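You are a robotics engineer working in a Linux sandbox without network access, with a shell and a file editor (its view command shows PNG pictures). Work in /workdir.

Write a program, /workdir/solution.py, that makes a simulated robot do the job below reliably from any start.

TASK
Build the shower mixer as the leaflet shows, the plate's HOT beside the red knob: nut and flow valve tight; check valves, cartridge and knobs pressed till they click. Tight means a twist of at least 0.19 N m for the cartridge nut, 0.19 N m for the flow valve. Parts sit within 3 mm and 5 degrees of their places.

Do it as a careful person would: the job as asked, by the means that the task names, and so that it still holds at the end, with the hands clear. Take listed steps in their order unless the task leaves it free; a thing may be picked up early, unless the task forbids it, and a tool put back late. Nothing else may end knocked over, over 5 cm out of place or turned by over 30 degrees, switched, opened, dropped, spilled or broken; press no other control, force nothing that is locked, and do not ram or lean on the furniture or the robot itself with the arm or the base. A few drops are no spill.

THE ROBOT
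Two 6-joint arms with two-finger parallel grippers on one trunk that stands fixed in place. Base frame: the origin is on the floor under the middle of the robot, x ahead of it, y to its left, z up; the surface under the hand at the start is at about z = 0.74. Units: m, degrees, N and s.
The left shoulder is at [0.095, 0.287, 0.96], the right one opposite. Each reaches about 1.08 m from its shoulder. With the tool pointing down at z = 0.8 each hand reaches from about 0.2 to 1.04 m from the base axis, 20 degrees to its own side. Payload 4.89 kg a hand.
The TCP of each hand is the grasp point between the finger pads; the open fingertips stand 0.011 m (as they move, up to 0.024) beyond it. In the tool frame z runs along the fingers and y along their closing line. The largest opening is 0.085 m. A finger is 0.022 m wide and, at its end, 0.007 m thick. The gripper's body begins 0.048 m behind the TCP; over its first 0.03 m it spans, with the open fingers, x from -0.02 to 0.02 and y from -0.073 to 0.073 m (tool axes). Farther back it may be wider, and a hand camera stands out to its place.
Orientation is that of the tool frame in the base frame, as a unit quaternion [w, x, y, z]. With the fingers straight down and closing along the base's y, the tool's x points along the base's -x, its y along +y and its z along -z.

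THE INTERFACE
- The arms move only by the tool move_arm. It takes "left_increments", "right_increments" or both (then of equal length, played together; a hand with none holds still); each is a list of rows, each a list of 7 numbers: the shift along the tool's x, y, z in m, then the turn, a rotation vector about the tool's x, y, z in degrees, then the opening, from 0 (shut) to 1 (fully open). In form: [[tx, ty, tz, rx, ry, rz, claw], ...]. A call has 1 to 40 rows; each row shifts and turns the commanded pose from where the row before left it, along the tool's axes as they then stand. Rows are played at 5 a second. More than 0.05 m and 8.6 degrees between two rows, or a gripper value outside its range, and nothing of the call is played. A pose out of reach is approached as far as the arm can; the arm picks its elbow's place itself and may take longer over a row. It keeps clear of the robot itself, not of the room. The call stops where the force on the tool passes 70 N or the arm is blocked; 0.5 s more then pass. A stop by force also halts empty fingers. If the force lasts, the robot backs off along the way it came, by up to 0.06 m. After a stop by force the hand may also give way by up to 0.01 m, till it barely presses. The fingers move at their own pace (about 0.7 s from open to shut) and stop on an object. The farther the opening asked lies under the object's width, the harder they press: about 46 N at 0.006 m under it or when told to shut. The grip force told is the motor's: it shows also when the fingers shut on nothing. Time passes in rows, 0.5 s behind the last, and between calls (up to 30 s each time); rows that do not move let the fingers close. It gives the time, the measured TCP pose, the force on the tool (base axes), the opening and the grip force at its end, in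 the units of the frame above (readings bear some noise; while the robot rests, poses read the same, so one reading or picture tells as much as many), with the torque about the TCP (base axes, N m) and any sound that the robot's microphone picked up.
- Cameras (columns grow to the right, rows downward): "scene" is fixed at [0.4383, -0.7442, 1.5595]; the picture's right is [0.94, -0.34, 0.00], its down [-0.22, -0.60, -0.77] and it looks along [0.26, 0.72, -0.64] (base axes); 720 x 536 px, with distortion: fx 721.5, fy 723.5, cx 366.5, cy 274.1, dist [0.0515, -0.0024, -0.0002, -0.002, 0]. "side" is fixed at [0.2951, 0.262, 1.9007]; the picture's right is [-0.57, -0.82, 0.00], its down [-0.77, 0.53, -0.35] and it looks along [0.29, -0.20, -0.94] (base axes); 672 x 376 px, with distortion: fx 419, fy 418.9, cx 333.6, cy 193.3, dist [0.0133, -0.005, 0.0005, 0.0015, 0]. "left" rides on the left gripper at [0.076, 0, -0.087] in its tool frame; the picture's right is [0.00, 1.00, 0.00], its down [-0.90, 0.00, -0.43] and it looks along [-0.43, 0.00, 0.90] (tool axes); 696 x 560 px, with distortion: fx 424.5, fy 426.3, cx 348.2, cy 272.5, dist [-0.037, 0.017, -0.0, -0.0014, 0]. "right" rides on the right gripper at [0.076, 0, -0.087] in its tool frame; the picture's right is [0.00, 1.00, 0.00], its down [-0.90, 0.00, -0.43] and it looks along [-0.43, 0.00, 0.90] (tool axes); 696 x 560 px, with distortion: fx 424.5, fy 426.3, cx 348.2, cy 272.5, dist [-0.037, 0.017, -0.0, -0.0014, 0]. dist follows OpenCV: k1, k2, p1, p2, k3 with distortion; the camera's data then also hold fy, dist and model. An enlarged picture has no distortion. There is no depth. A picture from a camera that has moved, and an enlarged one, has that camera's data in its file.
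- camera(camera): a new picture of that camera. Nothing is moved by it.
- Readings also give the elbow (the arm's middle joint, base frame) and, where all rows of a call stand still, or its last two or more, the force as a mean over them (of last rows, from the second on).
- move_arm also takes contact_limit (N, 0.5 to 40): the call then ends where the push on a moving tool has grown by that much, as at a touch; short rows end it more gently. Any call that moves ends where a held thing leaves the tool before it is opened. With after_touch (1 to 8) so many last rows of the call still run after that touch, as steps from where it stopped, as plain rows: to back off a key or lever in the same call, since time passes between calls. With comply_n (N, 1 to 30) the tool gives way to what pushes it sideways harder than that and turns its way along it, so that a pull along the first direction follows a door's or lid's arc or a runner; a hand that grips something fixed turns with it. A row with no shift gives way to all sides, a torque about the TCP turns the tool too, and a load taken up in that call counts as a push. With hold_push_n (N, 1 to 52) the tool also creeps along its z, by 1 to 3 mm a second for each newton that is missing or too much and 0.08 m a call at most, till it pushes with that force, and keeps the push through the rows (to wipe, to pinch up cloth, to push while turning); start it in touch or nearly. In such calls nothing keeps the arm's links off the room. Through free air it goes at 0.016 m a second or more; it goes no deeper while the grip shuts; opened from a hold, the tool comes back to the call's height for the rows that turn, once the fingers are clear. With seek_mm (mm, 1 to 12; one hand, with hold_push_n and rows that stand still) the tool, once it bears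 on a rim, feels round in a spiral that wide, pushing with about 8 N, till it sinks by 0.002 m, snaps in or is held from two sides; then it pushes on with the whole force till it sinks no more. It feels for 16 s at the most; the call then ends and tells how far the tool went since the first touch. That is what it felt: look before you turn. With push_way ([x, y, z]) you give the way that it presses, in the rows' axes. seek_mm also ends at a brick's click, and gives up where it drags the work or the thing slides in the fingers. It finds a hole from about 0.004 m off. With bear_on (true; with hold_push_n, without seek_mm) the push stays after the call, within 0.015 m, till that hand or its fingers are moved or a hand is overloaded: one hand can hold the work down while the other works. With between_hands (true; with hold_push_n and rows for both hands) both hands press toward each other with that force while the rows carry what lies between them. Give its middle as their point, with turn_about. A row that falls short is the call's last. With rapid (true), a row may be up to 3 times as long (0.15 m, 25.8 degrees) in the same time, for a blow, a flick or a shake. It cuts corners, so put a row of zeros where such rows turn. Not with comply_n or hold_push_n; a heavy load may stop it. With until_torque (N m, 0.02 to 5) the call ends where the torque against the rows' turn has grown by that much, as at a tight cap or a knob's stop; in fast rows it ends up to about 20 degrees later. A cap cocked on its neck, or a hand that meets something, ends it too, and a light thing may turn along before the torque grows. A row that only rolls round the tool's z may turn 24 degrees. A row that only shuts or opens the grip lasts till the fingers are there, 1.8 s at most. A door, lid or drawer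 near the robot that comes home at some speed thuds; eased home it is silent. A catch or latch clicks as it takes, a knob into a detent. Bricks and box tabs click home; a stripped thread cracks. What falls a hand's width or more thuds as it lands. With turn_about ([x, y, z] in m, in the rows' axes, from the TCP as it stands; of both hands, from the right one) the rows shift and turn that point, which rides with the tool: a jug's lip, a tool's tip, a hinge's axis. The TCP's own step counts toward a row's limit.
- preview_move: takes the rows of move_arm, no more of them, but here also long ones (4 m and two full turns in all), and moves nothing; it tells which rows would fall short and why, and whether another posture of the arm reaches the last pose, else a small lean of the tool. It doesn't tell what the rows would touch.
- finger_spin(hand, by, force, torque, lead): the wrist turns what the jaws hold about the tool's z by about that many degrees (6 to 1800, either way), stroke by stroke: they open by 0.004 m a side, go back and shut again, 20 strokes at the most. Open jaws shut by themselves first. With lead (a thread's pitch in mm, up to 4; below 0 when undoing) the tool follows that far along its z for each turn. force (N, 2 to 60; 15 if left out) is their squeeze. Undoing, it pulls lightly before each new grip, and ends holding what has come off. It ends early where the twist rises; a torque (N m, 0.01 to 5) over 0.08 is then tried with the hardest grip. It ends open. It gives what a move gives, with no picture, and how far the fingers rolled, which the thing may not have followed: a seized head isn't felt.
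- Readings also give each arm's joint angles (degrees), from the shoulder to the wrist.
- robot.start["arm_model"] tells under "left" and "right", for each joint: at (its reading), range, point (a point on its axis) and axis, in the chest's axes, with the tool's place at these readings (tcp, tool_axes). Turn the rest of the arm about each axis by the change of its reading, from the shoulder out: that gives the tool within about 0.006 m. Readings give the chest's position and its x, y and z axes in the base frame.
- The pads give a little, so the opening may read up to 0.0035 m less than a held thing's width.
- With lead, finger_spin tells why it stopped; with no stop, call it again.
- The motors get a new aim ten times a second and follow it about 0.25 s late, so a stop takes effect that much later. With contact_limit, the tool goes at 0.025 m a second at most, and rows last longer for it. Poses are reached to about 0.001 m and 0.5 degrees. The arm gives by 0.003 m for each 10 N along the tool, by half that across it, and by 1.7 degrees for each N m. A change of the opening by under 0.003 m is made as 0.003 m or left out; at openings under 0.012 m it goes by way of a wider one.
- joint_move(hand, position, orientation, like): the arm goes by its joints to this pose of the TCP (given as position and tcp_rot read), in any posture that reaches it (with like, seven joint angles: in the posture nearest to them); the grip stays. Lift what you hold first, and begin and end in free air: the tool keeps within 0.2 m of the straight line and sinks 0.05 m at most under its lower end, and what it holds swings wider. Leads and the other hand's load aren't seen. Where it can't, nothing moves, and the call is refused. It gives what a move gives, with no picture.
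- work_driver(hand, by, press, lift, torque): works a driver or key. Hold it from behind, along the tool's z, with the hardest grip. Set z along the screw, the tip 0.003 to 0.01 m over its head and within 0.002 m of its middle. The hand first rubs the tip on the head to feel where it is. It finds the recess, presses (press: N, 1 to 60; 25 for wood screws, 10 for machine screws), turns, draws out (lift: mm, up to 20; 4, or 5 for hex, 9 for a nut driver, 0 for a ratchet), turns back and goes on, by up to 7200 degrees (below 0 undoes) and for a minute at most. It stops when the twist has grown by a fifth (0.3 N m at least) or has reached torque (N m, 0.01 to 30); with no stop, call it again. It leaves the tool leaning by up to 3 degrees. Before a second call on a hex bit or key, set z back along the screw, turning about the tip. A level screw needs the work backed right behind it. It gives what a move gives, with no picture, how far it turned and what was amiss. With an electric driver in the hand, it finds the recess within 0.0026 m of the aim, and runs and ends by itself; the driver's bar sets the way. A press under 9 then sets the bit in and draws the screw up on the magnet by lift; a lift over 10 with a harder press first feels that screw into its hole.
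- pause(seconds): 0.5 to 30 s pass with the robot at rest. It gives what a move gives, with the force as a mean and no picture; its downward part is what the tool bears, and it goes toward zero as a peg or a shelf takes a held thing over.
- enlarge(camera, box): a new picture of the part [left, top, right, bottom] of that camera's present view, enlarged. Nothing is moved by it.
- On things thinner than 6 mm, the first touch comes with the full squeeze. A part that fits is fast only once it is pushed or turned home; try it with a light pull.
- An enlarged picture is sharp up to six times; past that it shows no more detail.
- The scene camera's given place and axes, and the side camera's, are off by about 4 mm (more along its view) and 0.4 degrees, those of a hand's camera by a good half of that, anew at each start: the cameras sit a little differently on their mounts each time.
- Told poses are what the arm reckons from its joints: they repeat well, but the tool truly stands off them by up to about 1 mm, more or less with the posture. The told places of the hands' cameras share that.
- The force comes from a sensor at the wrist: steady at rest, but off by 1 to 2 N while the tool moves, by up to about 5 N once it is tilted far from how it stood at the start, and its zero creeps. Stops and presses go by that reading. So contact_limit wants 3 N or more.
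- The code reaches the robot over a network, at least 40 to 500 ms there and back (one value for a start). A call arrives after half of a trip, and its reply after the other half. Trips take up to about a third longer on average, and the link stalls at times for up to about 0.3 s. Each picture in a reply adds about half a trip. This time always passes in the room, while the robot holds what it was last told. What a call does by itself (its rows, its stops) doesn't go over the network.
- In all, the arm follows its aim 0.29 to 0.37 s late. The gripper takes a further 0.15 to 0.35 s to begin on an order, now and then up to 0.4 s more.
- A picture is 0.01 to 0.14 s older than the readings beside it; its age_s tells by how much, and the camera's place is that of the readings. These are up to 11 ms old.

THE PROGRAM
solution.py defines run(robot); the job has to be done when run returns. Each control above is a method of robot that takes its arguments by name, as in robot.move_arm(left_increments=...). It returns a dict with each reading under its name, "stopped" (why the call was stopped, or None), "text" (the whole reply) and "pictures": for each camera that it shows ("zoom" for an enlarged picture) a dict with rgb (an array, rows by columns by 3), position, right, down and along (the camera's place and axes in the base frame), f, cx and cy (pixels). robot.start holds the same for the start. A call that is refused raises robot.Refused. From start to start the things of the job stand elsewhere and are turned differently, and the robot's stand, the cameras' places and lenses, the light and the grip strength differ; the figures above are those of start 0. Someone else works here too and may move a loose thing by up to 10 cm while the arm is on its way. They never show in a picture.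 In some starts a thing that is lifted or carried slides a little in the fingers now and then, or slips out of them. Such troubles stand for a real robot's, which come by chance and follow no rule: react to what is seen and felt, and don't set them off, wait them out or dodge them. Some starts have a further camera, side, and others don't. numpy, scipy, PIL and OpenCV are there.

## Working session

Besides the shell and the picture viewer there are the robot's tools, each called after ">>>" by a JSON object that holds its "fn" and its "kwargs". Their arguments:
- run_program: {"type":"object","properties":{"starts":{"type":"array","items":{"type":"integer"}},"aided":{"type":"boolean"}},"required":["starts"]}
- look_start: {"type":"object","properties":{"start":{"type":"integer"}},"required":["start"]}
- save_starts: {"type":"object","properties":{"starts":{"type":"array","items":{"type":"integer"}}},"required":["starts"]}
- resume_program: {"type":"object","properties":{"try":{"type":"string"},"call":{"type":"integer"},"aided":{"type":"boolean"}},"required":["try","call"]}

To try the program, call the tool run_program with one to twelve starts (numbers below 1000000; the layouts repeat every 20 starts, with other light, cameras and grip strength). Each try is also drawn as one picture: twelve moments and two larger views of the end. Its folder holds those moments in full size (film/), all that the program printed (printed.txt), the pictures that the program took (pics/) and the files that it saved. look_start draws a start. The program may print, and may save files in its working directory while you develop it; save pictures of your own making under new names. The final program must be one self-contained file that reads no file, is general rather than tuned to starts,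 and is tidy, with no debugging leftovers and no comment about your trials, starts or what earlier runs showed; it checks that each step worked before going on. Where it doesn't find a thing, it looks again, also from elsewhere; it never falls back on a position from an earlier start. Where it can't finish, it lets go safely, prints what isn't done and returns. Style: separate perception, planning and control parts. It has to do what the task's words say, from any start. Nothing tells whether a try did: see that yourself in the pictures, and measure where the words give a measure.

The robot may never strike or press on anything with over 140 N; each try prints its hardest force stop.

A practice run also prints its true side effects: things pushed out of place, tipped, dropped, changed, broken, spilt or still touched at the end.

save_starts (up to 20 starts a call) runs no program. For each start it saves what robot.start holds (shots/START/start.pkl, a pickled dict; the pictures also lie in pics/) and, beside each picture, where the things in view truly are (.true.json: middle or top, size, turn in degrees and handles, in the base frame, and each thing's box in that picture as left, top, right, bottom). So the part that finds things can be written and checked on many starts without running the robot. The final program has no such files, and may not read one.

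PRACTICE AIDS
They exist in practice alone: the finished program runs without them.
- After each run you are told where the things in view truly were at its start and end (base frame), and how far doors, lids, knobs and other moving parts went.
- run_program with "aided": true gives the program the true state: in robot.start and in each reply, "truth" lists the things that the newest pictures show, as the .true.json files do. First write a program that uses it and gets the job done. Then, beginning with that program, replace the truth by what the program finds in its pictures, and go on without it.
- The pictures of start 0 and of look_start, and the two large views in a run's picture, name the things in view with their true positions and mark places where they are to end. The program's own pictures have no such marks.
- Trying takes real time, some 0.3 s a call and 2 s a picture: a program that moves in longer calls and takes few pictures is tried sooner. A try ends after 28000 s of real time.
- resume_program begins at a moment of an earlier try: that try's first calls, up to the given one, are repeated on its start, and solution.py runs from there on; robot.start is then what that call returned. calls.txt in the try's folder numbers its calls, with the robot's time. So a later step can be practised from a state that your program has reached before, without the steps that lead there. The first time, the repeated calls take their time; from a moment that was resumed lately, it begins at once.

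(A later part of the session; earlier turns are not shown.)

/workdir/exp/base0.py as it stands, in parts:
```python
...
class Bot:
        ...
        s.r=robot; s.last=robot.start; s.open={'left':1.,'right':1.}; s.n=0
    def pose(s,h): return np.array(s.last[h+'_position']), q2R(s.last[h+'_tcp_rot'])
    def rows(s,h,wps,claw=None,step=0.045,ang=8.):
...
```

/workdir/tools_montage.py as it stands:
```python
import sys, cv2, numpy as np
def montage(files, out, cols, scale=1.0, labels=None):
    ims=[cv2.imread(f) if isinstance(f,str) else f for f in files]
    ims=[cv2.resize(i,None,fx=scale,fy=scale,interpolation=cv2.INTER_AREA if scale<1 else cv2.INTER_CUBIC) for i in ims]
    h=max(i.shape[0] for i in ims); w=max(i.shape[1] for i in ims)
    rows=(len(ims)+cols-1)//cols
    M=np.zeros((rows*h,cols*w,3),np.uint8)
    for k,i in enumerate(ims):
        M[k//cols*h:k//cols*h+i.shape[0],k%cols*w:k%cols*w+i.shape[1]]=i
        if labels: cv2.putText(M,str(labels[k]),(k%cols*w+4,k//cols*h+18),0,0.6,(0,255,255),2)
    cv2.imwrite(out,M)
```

View /workdir/tmp/m1.png

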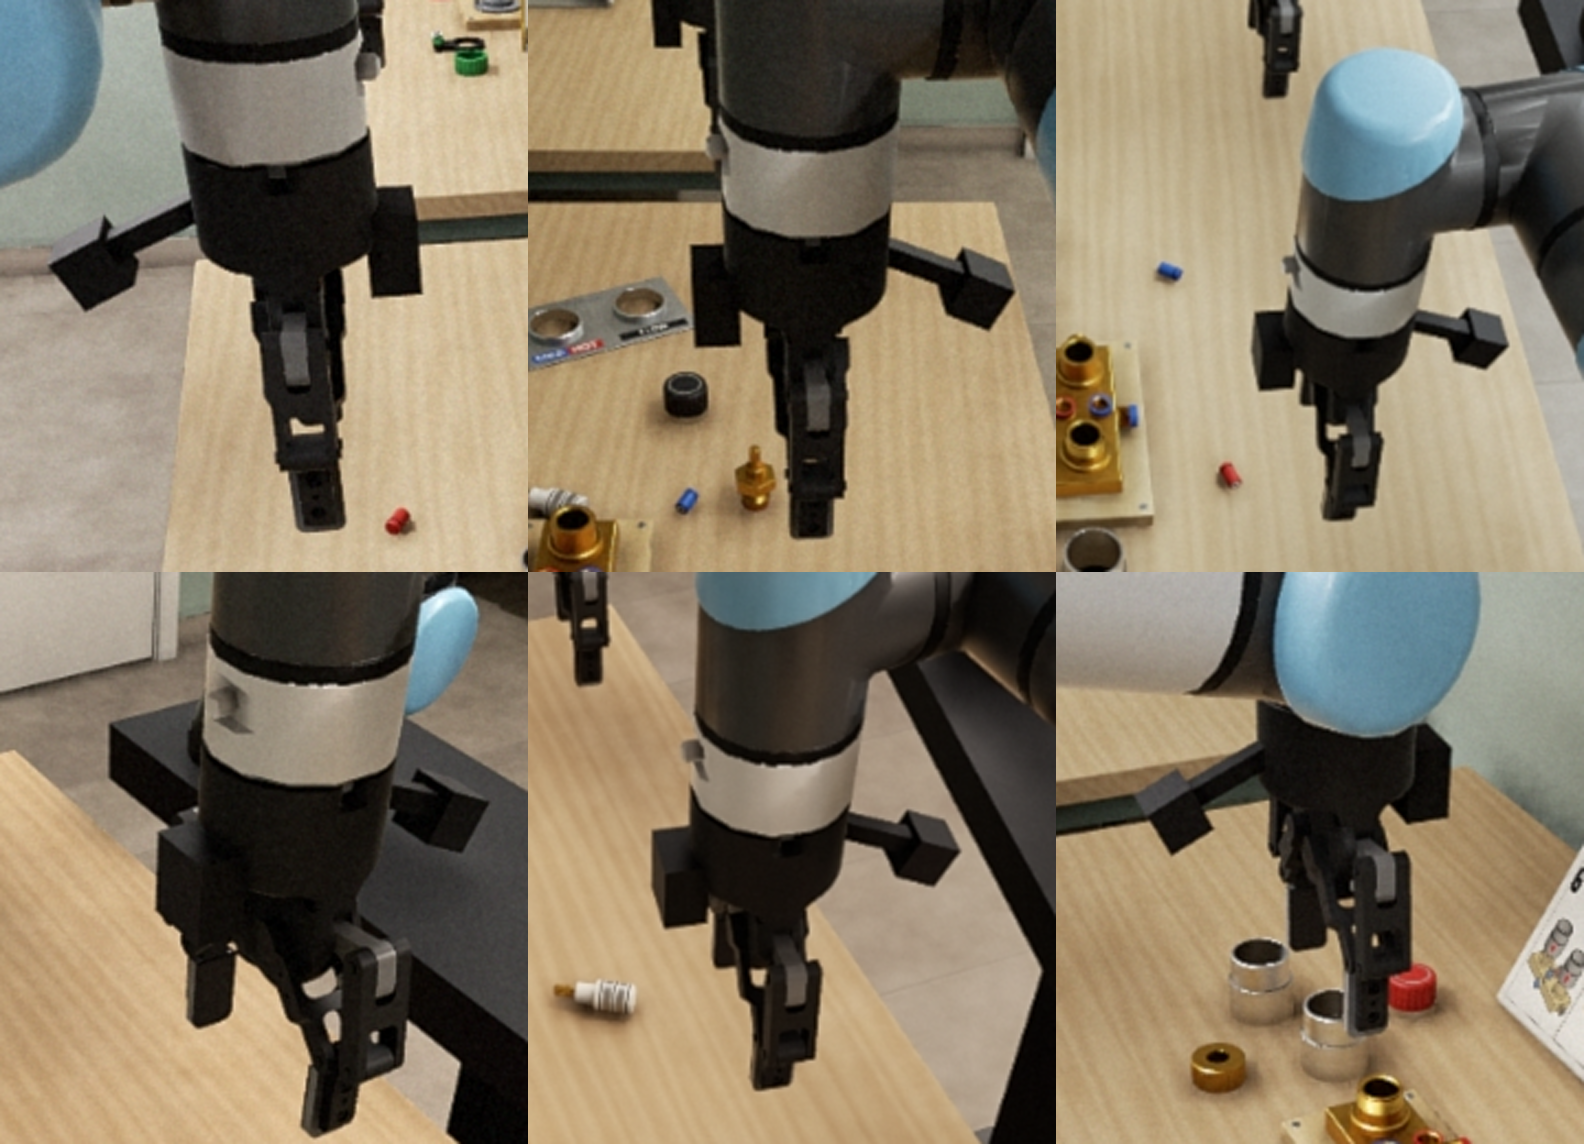

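View /workdir/tmp/m2.png

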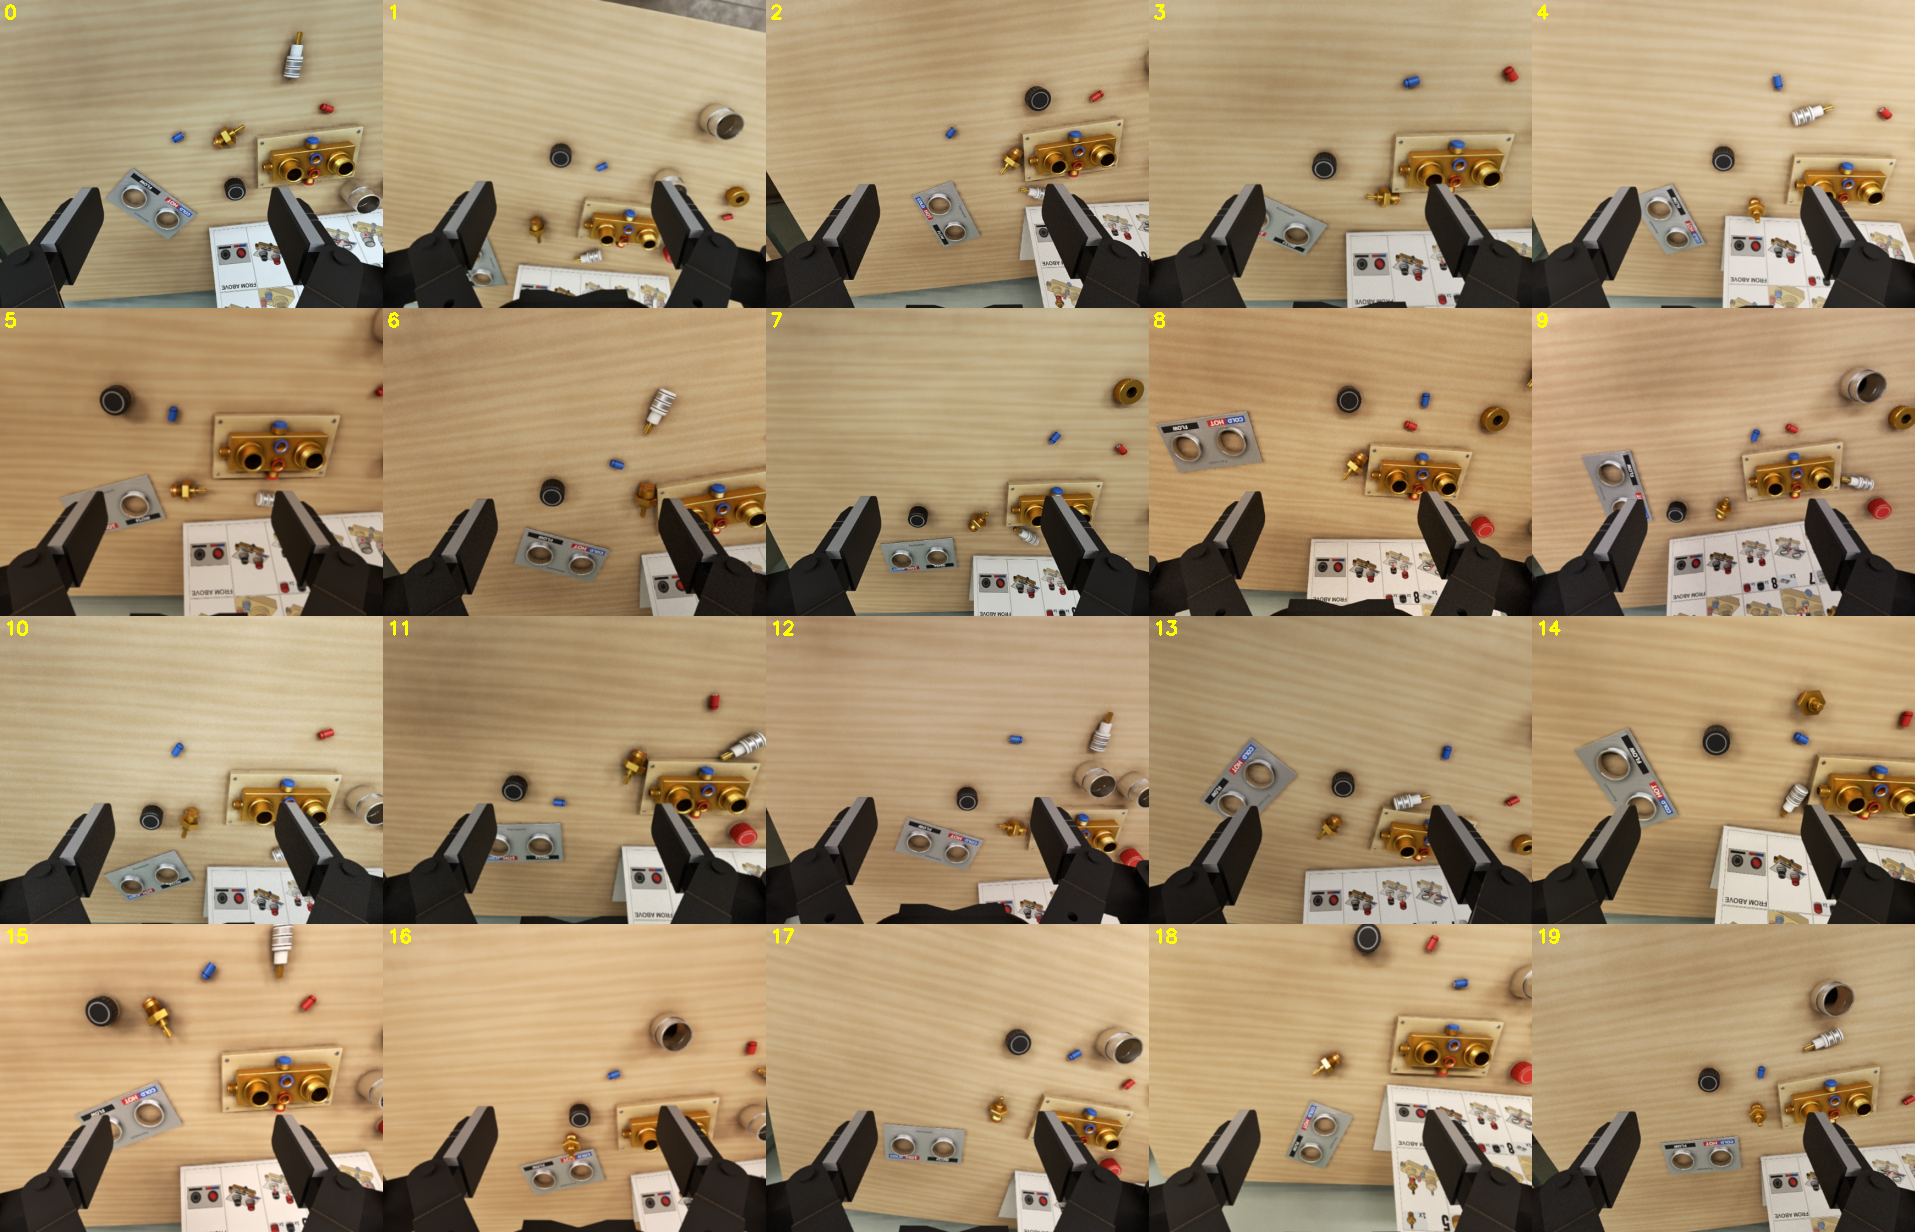

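```bash
cd /workdir; cat > exp/meas.py <<'E'
import numpy as np, cv2, pickle, sys
sys.path.insert(0,'/workdir')
from tools_montage import montage
def load(f): return pickle.load(open(f,'rb'))
def proj(pic,P):
    R=np.array([pic['right'],pic['down'],pic['along']]); q=(P-pic['position'])@R.T
    x=q[...,0]/q[...,2]; y=q[...,1]/q[...,2]
    if 'dist' in pic:
        k1,k2,p1,p2,k3=pic['dist']; r2=x*x+y*y; s=1+k1*r2+k2*r2*r2
        x,y=x*s+2*p1*x*y+p2*(r2+2*x*x), y*s+p1*(r2+2*y*y)+2*p2*x*y
    return np.stack([pic['f']*x+pic['cx'],pic.get('fy',pic['f'])*y+pic['cy']],-1)
def rect(pic,o,eu,ev,ur,vr,s=10,grid=5):
    u=np.arange(ur[0]*s,ur[1]*s)/s; v=np.arange(vr[1]*s,vr[0]*s,-1)/s
    U,V=np.meshgrid(u,v); P=np.array(o)+U[...,None]*np.array(eu)*1e-3+V[...,None]*np.array(ev)*1e-3
    m=proj(pic,P).astype(np.float32)
    im=cv2.remap(pic['rgb'][:,:,::-1].copy(),m[...,0],m[...,1],cv2.INTER_CUBIC); g=im.copy()
    for a in range(int(np.ceil(ur[0]/grid))*grid,ur[1],grid):
        x=int((a-ur[0])*s); cv2.line(g,(x,0),(x,im.shape[0]),(255,255,0),1)
        if a%(2*grid)==0: cv2.putText(im,str(a),(x+2,14),0,0.5,(0,0,0),2);cv2.putText(g,str(a),(x+2,14),0,0.5,(0,0,0),2)
    for a in range(int(np.ceil(vr[0]/grid))*grid,vr[1],grid):
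        y=int((vr[1]-a)*s); cv2.line(g,(0,y),(im.shape[1],y),(255,255,0),1)
        if a%(2*grid)==0: cv2.putText(im,str(a),(2,y-2),0,0.5,(0,0,0),2);cv2.putText(g,str(a),(2,y-2),0,0.5,(0,0,0),2)
    return cv2.addWeighted(im,.6,g,.4,0)
def d(yaw,el=0):
    y,e=np.radians([yaw,el]); return np.array([np.cos(y)*np.cos(e),np.sin(y)*np.cos(e),np.sin(e)])
E
python3 -c "
import sys; sys.path.insert(0,'exp')
from meas import *
A='runs/002_start0/';B='runs/003_start0/'
ims=[rect(load(A+'cart_z.pkl'),[0.496,0.061,0.753],d(88),d(178),(-25,25),(-42,42),11),
rect(load(A+'flow_z.pkl'),[0.642,-0.044,0.759],d(50),d(140,-10),(-25,25),(-42,42),11),
rect(load(A+'blue_z.pkl'),[0.651,-0.146,0.747],d(34),d(124),(-12,12),(-18,18),24,1)]
montage(ims,'tmp/m1.png',3)
ims=[rect(load(B+'body0_z.pkl'),[0.692,0.108,0.785],d(-82),d(8),(-100,100),(-55,55),7),
rect(load(B+'body3_z.pkl'),[0.692,0.108,0.74],d(-82),[0,0,1],(-100,100),(-25,80),7)]
montage(ims,'tmp/m2.png',1)
import pickle
from scipy.spatial.transform import Rotation as Rot
for s in range(0,20,2):
    D=pickle.load(open(f'shots/{s}/start.pkl','rb'))
    for h in ('left','right'):
        q=D[h+'_tcp_rot'];R=Rot.from_quat(q[1:]+q[:1]).as_matrix();p=D['pictures'][h]
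        print(s,h,(R.T@(p['position']-D[h+'_position'])).round(4),(R.T@p['along']).round(3),p['cx'],p['cy'],p['dist'])
"
```

```text
0 left [ 0.0751  0.002  -0.0868] [-0.431  0.002  0.902] 348.2 272.5 [-0.037   0.017  -0.     -0.0014  0.    ]
0 right [ 0.0748 -0.0003 -0.0873] [-0.432  0.     0.902] 348.2 272.5 [-0.037   0.017  -0.     -0.0014  0.    ]
2 left [ 0.0751  0.002  -0.0868] [-0.429 -0.001  0.903] 348.2 272.5 [-0.037   0.017  -0.     -0.0014  0.    ]
2 right [ 0.0746 -0.0003 -0.0872] [-0.43  -0.001  0.903] 348.2 272.5 [-0.037   0.017  -0.     -0.0014  0.    ]
4 left [ 0.0753  0.0019 -0.0869] [-0.431  0.     0.902] 348.2 272.5 [-0.037   0.017  -0.     -0.0014  0.    ]
4 right [ 0.0746  0.     -0.0869] [-0.431  0.001  0.902] 348.2 272.5 [-0.037   0.017  -0.     -0.0014  0.    ]
6 left [ 0.0752  0.0017 -0.087 ] [-0.429  0.001  0.903] 348.2 272.5 [-0.037   0.017  -0.     -0.0014  0.    ]
6 right [ 0.0746 -0.0005 -0.0869] [-0.428  0.     0.904] 348.2 272.5 [-0.037   0.017  -0.     -0.0014  0.    ]
8 left [ 0.075   0.0019 -0.087 ] [-0.431 -0.001  0.903] 348.2 272.5 [-0.037   0.017  -0.     -0.0014  0.    ]
8 right [ 0.0749  0.     -0.087 ] [-0.43  -0.001  0.903] 348.2 272.5 [-0.037   0.017  -0.     -0.0014  0.    ]
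10 left [ 0.0749  0.0018 -0.087 ] [-0.429  0.     0.904] 348.2 272.5 [-0.037   0.017  -0.     -0.0014  0.    ]
10 right [ 0.0746 -0.0004 -0.087 ] [-0.428  0.001  0.904] 348.2 272.5 [-0.037   0.017  -0.     -0.0014  0.    ]
12 left [ 0.075   0.0019 -0.0867] [-0.429 -0.     0.903] 348.2 272.5 [-0.037   0.017  -0.     -0.0014  0.    ]
12 right [ 0.0745 -0.0001 -0.087 ] [-0.429  0.     0.903] 348.2 272.5 [-0.037   0.017  -0.     -0.0014  0.    ]
14 left [ 0.075   0.0017 -0.0869] [-0.431 -0.     0.902] 348.2 272.5 [-0.037   0.017  -0.     -0.0014  0.    ]
14 right [ 0.0747 -0.0003 -0.0867] [-0.431 -0.001  0.902] 348.2 272.5 [-0.037   0.017  -0.     -0.0014  0.    ]
16 left [ 0.0752  0.0017 -0.0869] [-0.432  0.     0.902] 348.2 272.5 [-0.037   0.017  -0.     -0.0014  0.    ]
16 right [ 0.0742 -0.0002 -0.0872] [-0.431 -0.     0.902] 348.2 272.5 [-0.037   0.017  -0.     -0.0014  0.    ]
18 left [ 0.0752  0.0016 -0.087 ] [-0.43   0.002  0.903] 348.2 272.5 [-0.037   0.017  -0.     -0.0014  0.    ]
18 right [ 0.0745 -0.0001 -0.087 ] [-0.431  0.001  0.902] 348.2 272.5 [-0.037   0.017  -0.     -0.0014  0.    ]
```

View /workdir/tmp/m1.png

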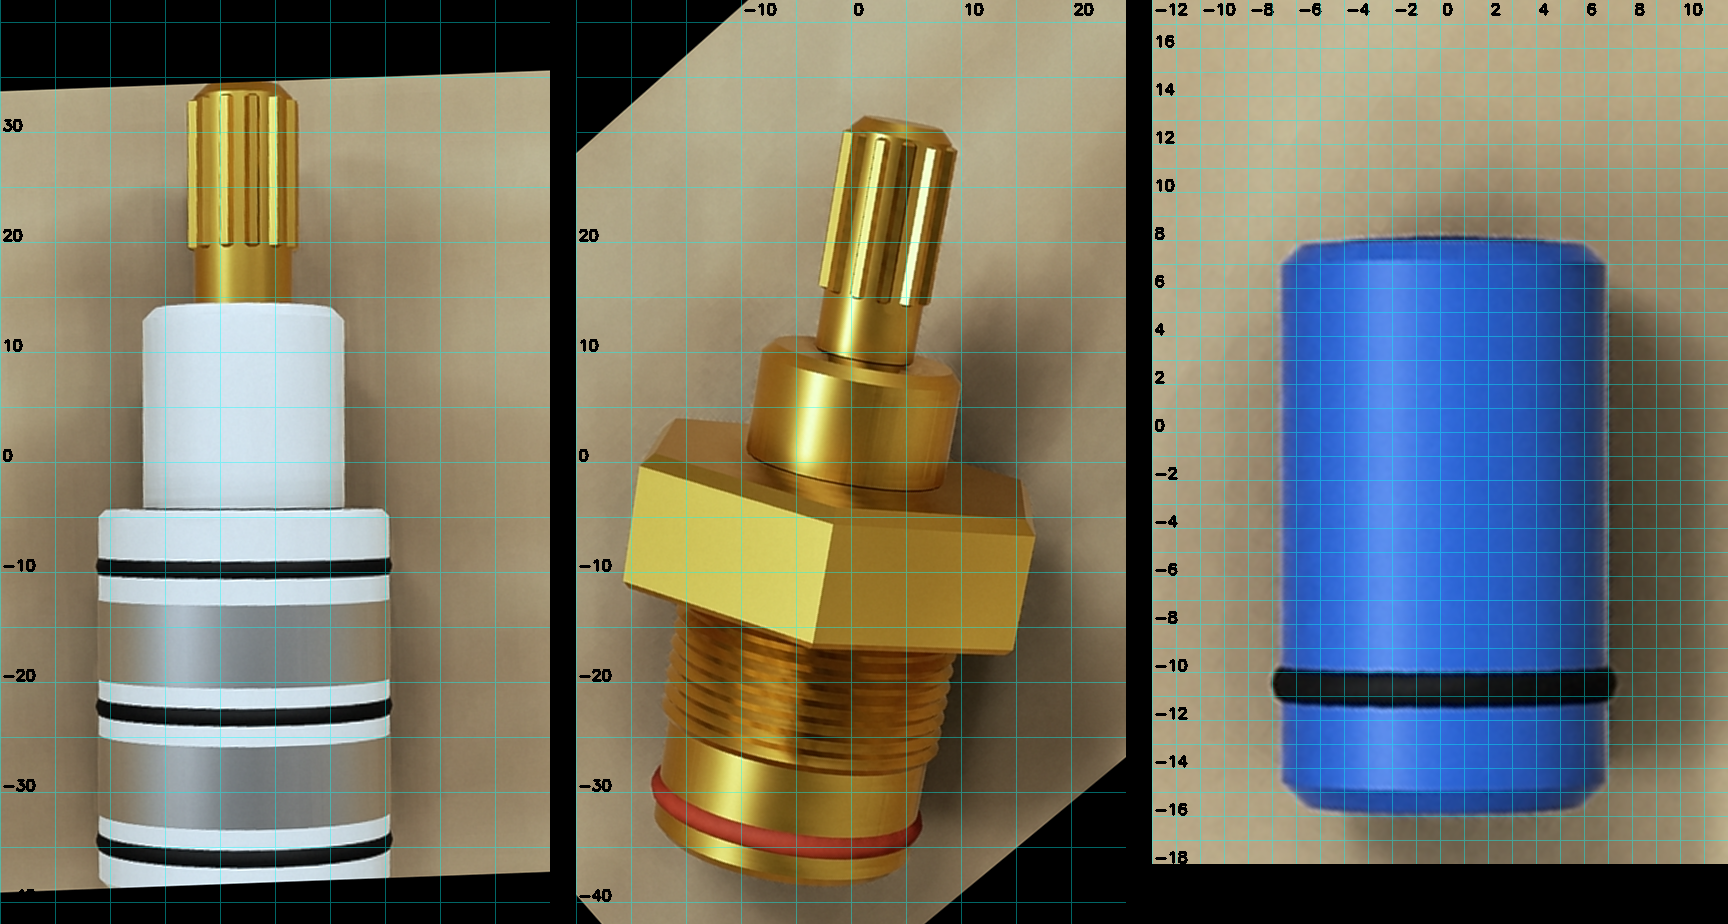

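View /workdir/tmp/m2.png

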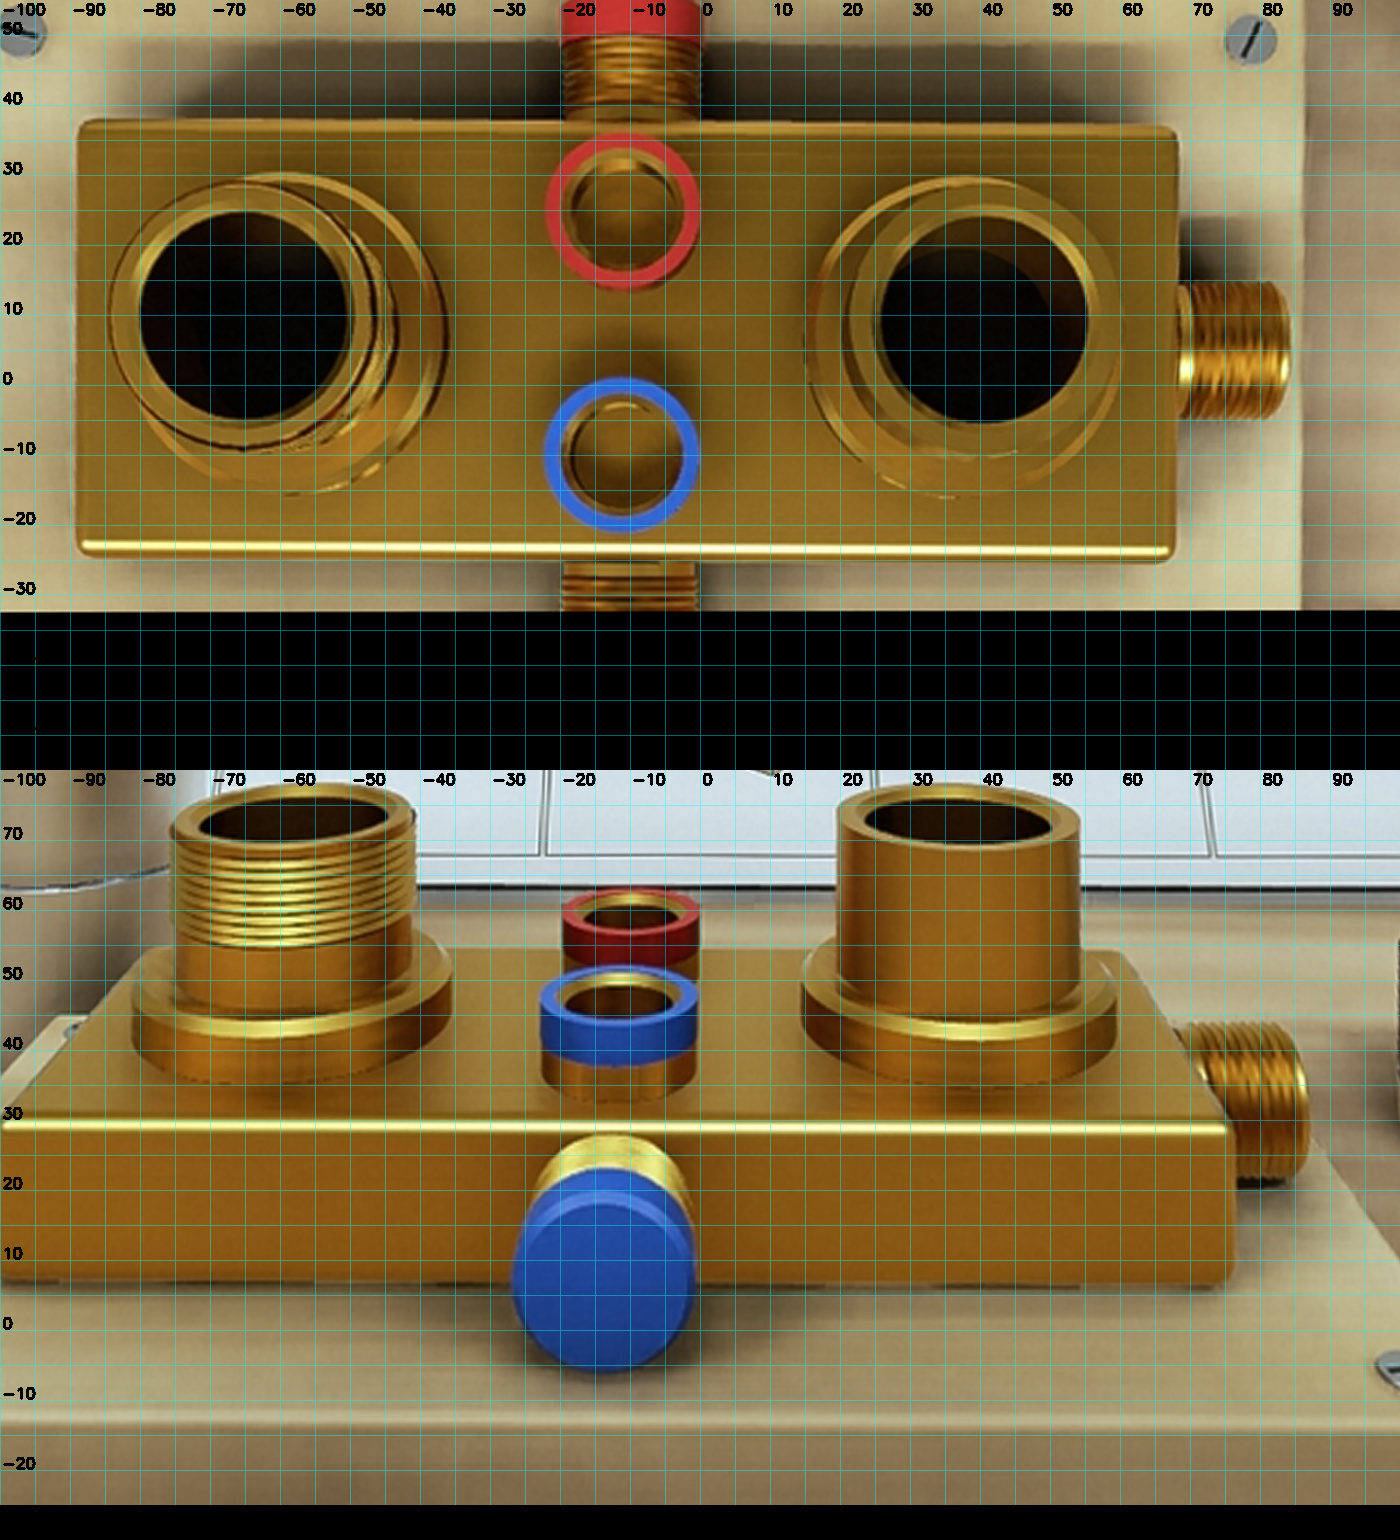

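```bash
cd /workdir; mkdir -p src; cat > src/a_geometry.py <<'E'
import cv2
import numpy as np
from scipy.spatial.transform import Rotation

# ======================================================================================
# Geometry
# ======================================================================================

MM = 1e-3
EX, EY, EZ = np.eye(3)
TOOL_DOWN = np.diag([-1.0, 1.0, -1.0])


def unit(v):
    v = np.asarray(v, float)
    return v / np.maximum(np.linalg.norm(v, axis=-1, keepdims=True), 1e-12)


def turn(axis, degrees):
    return Rotation.from_rotvec(unit(axis) * np.radians(degrees)).as_matrix()


def rotvec(R):
    return Rotation.from_matrix(R).as_rotvec()


def heading(degrees):
    return np.array([np.cos(np.radians(degrees)), np.sin(np.radians(degrees)), 0.0])


def bearing(v):
    return np.degrees(np.arctan2(v[1], v[0]))


def angle_between(a, b):
    return np.degrees(np.arccos(np.clip(unit(a) @ unit(b), -1.0, 1.0)))


def shortest_turn(a, b):
    """The smallest rotation that takes direction a to direction b."""
    axis = np.cross(unit(a), unit(b))
    if np.linalg.norm(axis) < 1e-9:
        axis = np.cross(a, EX if abs(unit(a)[0]) < 0.9 else EY)
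    return turn(axis, angle_between(a, b))


class Pose:
    """A rigid placement: rotation R and position p."""

    def __init__(self, p=(0.0, 0.0, 0.0), R=np.eye(3)):
        self.p = np.array(p, float)
        self.R = np.array(R, float)

    def __matmul__(self, other):
        return Pose(self.R @ other.p + self.p, self.R @ other.R)

    def inverse(self):
        return Pose(-self.R.T @ self.p, self.R.T)

    def apply(self, points):
        return np.asarray(points) @ self.R.T + self.p

    def local(self, points):
        return (np.asarray(points) - self.p) @ self.R

    def shifted(self, by):
        return Pose(self.p + by, self.R)

    def turned(self, R, about):
        return Pose(R @ (self.p - about) + about, R @ self.R)

    def twisted(self, twist, about):
        """Shifted by twist[:3] and turned by the rotation vector twist[3:] about a point."""
        return self.turned(Rotation.from_rotvec(twist[3:]).as_matrix(), about).shifted(twist[:3])

    @property
    def axis(self):
        return self.R[:, 2]


def orthonormal(M):
    u, _, vt = np.linalg.svd(M)
    return u @ vt

E
cat > exp/fit0.py <<'E'
import sys; sys.path.insert(0,'/workdir'); sys.path.insert(0,'/workdir/exp')
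exec(open('/workdir/src/a_geometry.py').read())
import pickle
from tools_montage import montage
def load(f): return pickle.load(open(f,'rb'))
class View:
    def __init__(s,pic):
        s.img=cv2.GaussianBlur(pic['rgb'].astype(np.float32),(0,0),0.7)
        s.told=Pose(pic['position'],orthonormal(np.array([pic['right'],pic['down'],pic['along']]).T))
        s.pose=s.told
        s.f=np.array([pic['f'],pic.get('fy',pic['f'])]); s.c=np.array([pic['cx'],pic['cy']]); s.dist=pic.get('dist',np.zeros(5))
    def project(s,P,pose=None):
        q=(pose or s.pose).local(P); x=q[...,0]/q[...,2]; y=q[...,1]/q[...,2]
        k1,k2,p1,p2,k3=s.dist; r2=x*x+y*y; k=1+k1*r2+k2*r2*r2
        return np.stack([x*k+2*p1*x*y+p2*(r2+2*x*x), y*k+p1*(r2+2*y*y)+2*p2*x*y],-1)*s.f+s.c
def edges(spec,eye):
    """spec: circles (name,cx,cy,r,h), walls (name,cx,cy,r,h0,h1), lines (name,p0,p1); in mm; eye in mm"""
    P=[];T=[];N=[]
    for name,cx,cy,r,h in spec.get('circles',[]):
        a=np.arange(72)*2*np.pi/72
        P.append(np.c_[cx+r*np.cos(a),cy+r*np.sin(a),0*a+h]);T.append(np.c_[-np.sin(a),np.cos(a),0*a]);N+=[name]*72
    for name,cx,cy,r,h0,h1 in spec.get('walls',[]):
        b=np.arctan2(eye[1]-cy,eye[0]-cx); D=np.hypot(eye[1]-cy,eye[0]-cx); d=np.arccos(min(1,r/D))
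        for a in (b+d,b-d):
            h=h0+(h1-h0)*np.linspace(.1,.9,12)
            P.append(np.c_[0*h+cx+r*np.cos(a),0*h+cy+r*np.sin(a),h+(0 if D>r*1.5 else 1e4)]);T.append(np.tile(EZ,(12,1)));N+=[name]*12
    for name,p0,p1 in spec.get('lines',[]):
        p0=np.array(p0,float);p1=np.array(p1,float);t=np.linspace(.08,.92,24)[:,None]
        P.append(p0+t*(p1-p0));T.append(np.tile(unit(p1-p0),(24,1)));N+=[name]*24
    return np.vstack(P),np.vstack(T),np.array(N)
def visible(spec,P,eye):
    s=np.r_[np.arange(0.6,10,0.6),np.arange(10,90,2)]
    Q=P[:,None]+unit(eye-P)[:,None]*s[None,:,None]
    hid=np.zeros(len(P),bool)
    for cx,cy,poly in spec.get('lathes',[]):
        tab=np.zeros((1500,500),np.uint8); cv2.fillPoly(tab,[np.round(np.array(poly)*10+[0,100]).astype(np.int32)],1)
        tab=cv2.erode(tab,np.ones((5,5),np.uint8))
        r=np.clip(np.hypot(Q[...,0]-cx,Q[...,1]-cy)*10+.5,0,499).astype(int); h=np.clip(Q[...,2]*10+100.5,0,1499).astype(int)
        hid|=tab[h,r].any(1)
    for lo,hi in spec.get('boxes',[]):
        hid|=((Q>np.array(lo)+.2)&(Q<np.array(hi)-.2)).all(-1).any(1)
    return ~hid
def normals(v,P,T):
    uv=v.project(P); t=unit(v.project(P+T*1e-4)-uv); return uv,np.c_[t[:,1],-t[:,0]],t
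def profile(v,uv,n,t,W):
    s=np.arange(-W-1,W+1.01,0.5)
    acc=0
    for k in (-1.5,0,1.5):
        m=(uv[:,None]+n[:,None]*s[None,:,None]+k*t[:,None]).astype(np.float32)
        acc=acc+cv2.remap(v.img,m[...,0],m[...,1],cv2.INTER_CUBIC,borderMode=cv2.BORDER_REPLICATE)/3
    g=np.linalg.norm(acc[:,2:]-acc[:,:-2],axis=-1)
    return s[1:-1],g
def nearest(s,g,sig):
    pk=(g[:,1:-1]>=g[:,:-2])&(g[:,1:-1]>g[:,2:])
    sc=np.where(pk,g[:,1:-1]/(g[:,1:-1]+12)*np.exp(-.5*(s[1:-1]/sig)**2),0); k=sc.argmax(1)+1; i=np.arange(len(g))
    a,b,c=g[i,k-1],g[i,k],g[i,k+1]
    return s[k]+0.5*np.clip(0.5*(a-c)/np.minimum(a-2*b+c,-1e-6),-1,1), np.where(sc.max(1)>0.02,b/(b+12),0)
def solve(items,x,free,sigs,verbose=True,prior=None):
    """items: list of (view, fn) ; fn(x)-> (spec, object pose, camera pose). x dict"""
    x=dict(x)
    def pts(v,fn,x):
        spec,op,cp=fn(x); v.pose=cp
        eye=op.local(cp.p)/MM; P,T,N=edges(spec,eye)
        return spec,P,eye,op.apply(P*MM),T@op.R.T,N
    for sig in sigs:
        Js=[];rs=[];ws=[];Ns=[]
        for v,fn in items:
            spec,P,eye,Pw,Tw,N=pts(v,fn,x)
            uv,n,t=normals(v,Pw,Tw); H,Wd=v.img.shape[:2]
            ok=visible(spec,P,eye)&(uv>3).all(1)&(uv[:,0]<Wd-4)&(uv[:,1]<H-4)&(P[:,2]<5e3)
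            if not ok.any(): continue
            s,g=profile(v,uv[ok],n[ok],t[ok],int(np.ceil(2.5*sig))+1); r,w=nearest(s,g,sig)
            J=np.zeros((ok.sum(),len(free)))
            for j,k in enumerate(free):
                y=dict(x);y[k]+=0.01
                Pw2=pts(v,fn,y)[3]
                J[:,j]=((v.project(Pw2[ok])-uv[ok])*n[ok]).sum(1)/0.01
            pts(v,fn,x); v.last=(uv[ok],n[ok],r,w)
            Js.append(J);rs.append(r);ws.append(w);Ns.append(N[ok])
        J=np.vstack(Js);r=np.concatenate(rs);w0=np.concatenate(ws);N=np.concatenate(Ns);d=np.zeros(len(free))
        for it in range(6):
            w=w0/(1+((r-J@d)/(sig*(0.7 if it<3 else .4)))**2)**2
            A=J.T@(J*w[:,None])+np.eye(len(free))*0.3
            d=np.linalg.solve(A,J.T@(w*r))
        for k,e in zip(free,d): x[k]+=e
    res=r-J@d
    if verbose:
        sd=np.sqrt(np.diag(np.linalg.inv(A)))*0.3
        print(' '.join(f'{k}={x[k]:.2f}({s:.2f})' for k,s in zip(free,sd)))
        print('  ',' | '.join(f'{k} n{(N==k).sum()} in{np.mean((abs(res[N==k])<.7)&(w0[N==k]>.3)):.2f} m{np.median(res[N==k]):.2f}' for k in dict.fromkeys(N)))
    return x
def draw(v,scale=2):
    im=cv2.resize(v.img[:,:,::-1].astype(np.uint8),None,fx=scale,fy=scale,interpolation=cv2.INTER_CUBIC)
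    uv,n,r,w=v.last
    for p,rr,ww in zip(uv,r,w):
        cv2.circle(im,tuple(np.round((p+.5)*scale*8-4).astype(int)),10,(0,255,0) if abs(rr)<.8 and ww>.3 else (255,0,255),-1,cv2.LINE_AA,3)
    return im
def camfix(x,pre='c'):
    return Pose([x[pre+k]*MM for k in 'xyz'],Rotation.from_rotvec(np.radians([x[pre+k] for k in 'abc'])*0.25).as_matrix())
E
cat > exp/m_body.py <<'E'
from fit0 import *
B='/workdir/runs/003_start0/'
views=[View(load(B+f'body{i}_z.pkl')) for i in range(7)]
def spec(x):
    g=type('o',(),x); S=dict(circles=[],walls=[],lines=[],lathes=[],boxes=[])
    for s in (-1,1):
        S['circles']+=[('ring_o',s*g.sx,0,g.ro,g.hs),('ring_i',s*g.sx,0,g.ri,g.hs),('ring_lo',s*g.sx,0,g.ro,g.hs2)]
        S['walls']+=[('ring_w',s*g.sx,0,g.ro,g.hs2,g.hs)]
        S['lathes']+=[(s*g.sx,0,[(g.ri-1,g.hb),(g.ri-1,g.hs-1),(g.ri,g.hs),(g.ro,g.hs),(g.ro,g.hb)])]
        n='C' if s>0 else 'F'; rb=x['rb'+n]; ht=x['ht'+n]
        S['circles']+=[('bore'+n,0,s*g.by,rb,ht),('foot',0,s*g.by,g.rf,g.hf),('foot0',0,s*g.by,g.rf,g.hb)]
        S['walls']+=[('neck',0,s*g.by,g.rn,g.hf+2,g.hf+10 if s>0 else ht-1),('footw',0,s*g.by,g.rf,g.hb,g.hf)]
        S['lathes']+=[(0,s*g.by,[(rb,g.hb),(rb,ht),(g.rn-.5,ht+1),(g.rn+.3,ht),(g.rn,g.hf+1.5),(g.rf-1.5,g.hf+1.5),(g.rf,g.hf),(g.rf,g.hb)])]
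        S['lines']+=[('boardx',(s*g.bx,-g.bl,g.h0),(s*g.bx,g.bl,g.h0)),('boardy',(-g.bx,s*g.bl,g.h0),(g.bx,s*g.bl,g.h0))]
        for t in(-1,1): S['circles']+=[('screw',s*g.scx,t*g.scy,g.scr,g.sch)]
    S['boxes']=[((-30,-78,g.h0),(30,78,g.hb)),((-55,-10,g.h0),(55,10,g.hb)),((-10,-95,g.h0),(10,0,g.hb))]
    return S
x=dict(X=696.5,Y=121,Z=740,yaw=8,sx=17,ro=10.6,ri=8.2,hs=50,hs2=45,hb=38,by=48,rbC=13.5,rbF=13.5,htC=69,htF=69,rf=22.5,hf=44,rn=17,bx=55,bl=105,h0=16,scx=47,scy=97,scr=4,sch=17)
x.update({'c'+k:0. for k in 'xyzabc'})
def fn(i):
    def f(x):
        loc=Pose([x.get(f'v{i}'+k,0)*MM for k in 'xyz'])
        return spec(x),Pose([x['X']*MM,x['Y']*MM,x['Z']*MM],turn(EZ,x['yaw'])),views[i].told@camfix(x)@loc
    return f
items=[(v,fn(i)) for i,v in enumerate(views)]
if __name__=='__main__':
    # triangulate ring centres for a first guess
    for col in ('blue','red'):
        pass
    ims=[]
    for i,(v,f) in enumerate(items):
        y=solve([(v,f)],x,['X'],[0.3],False); ims.append(draw(v,1))
    montage(ims,'/workdir/tmp/m1.png',3,0.95)
E
cd exp; python3 m_body.py
```

```text
(no output)
```

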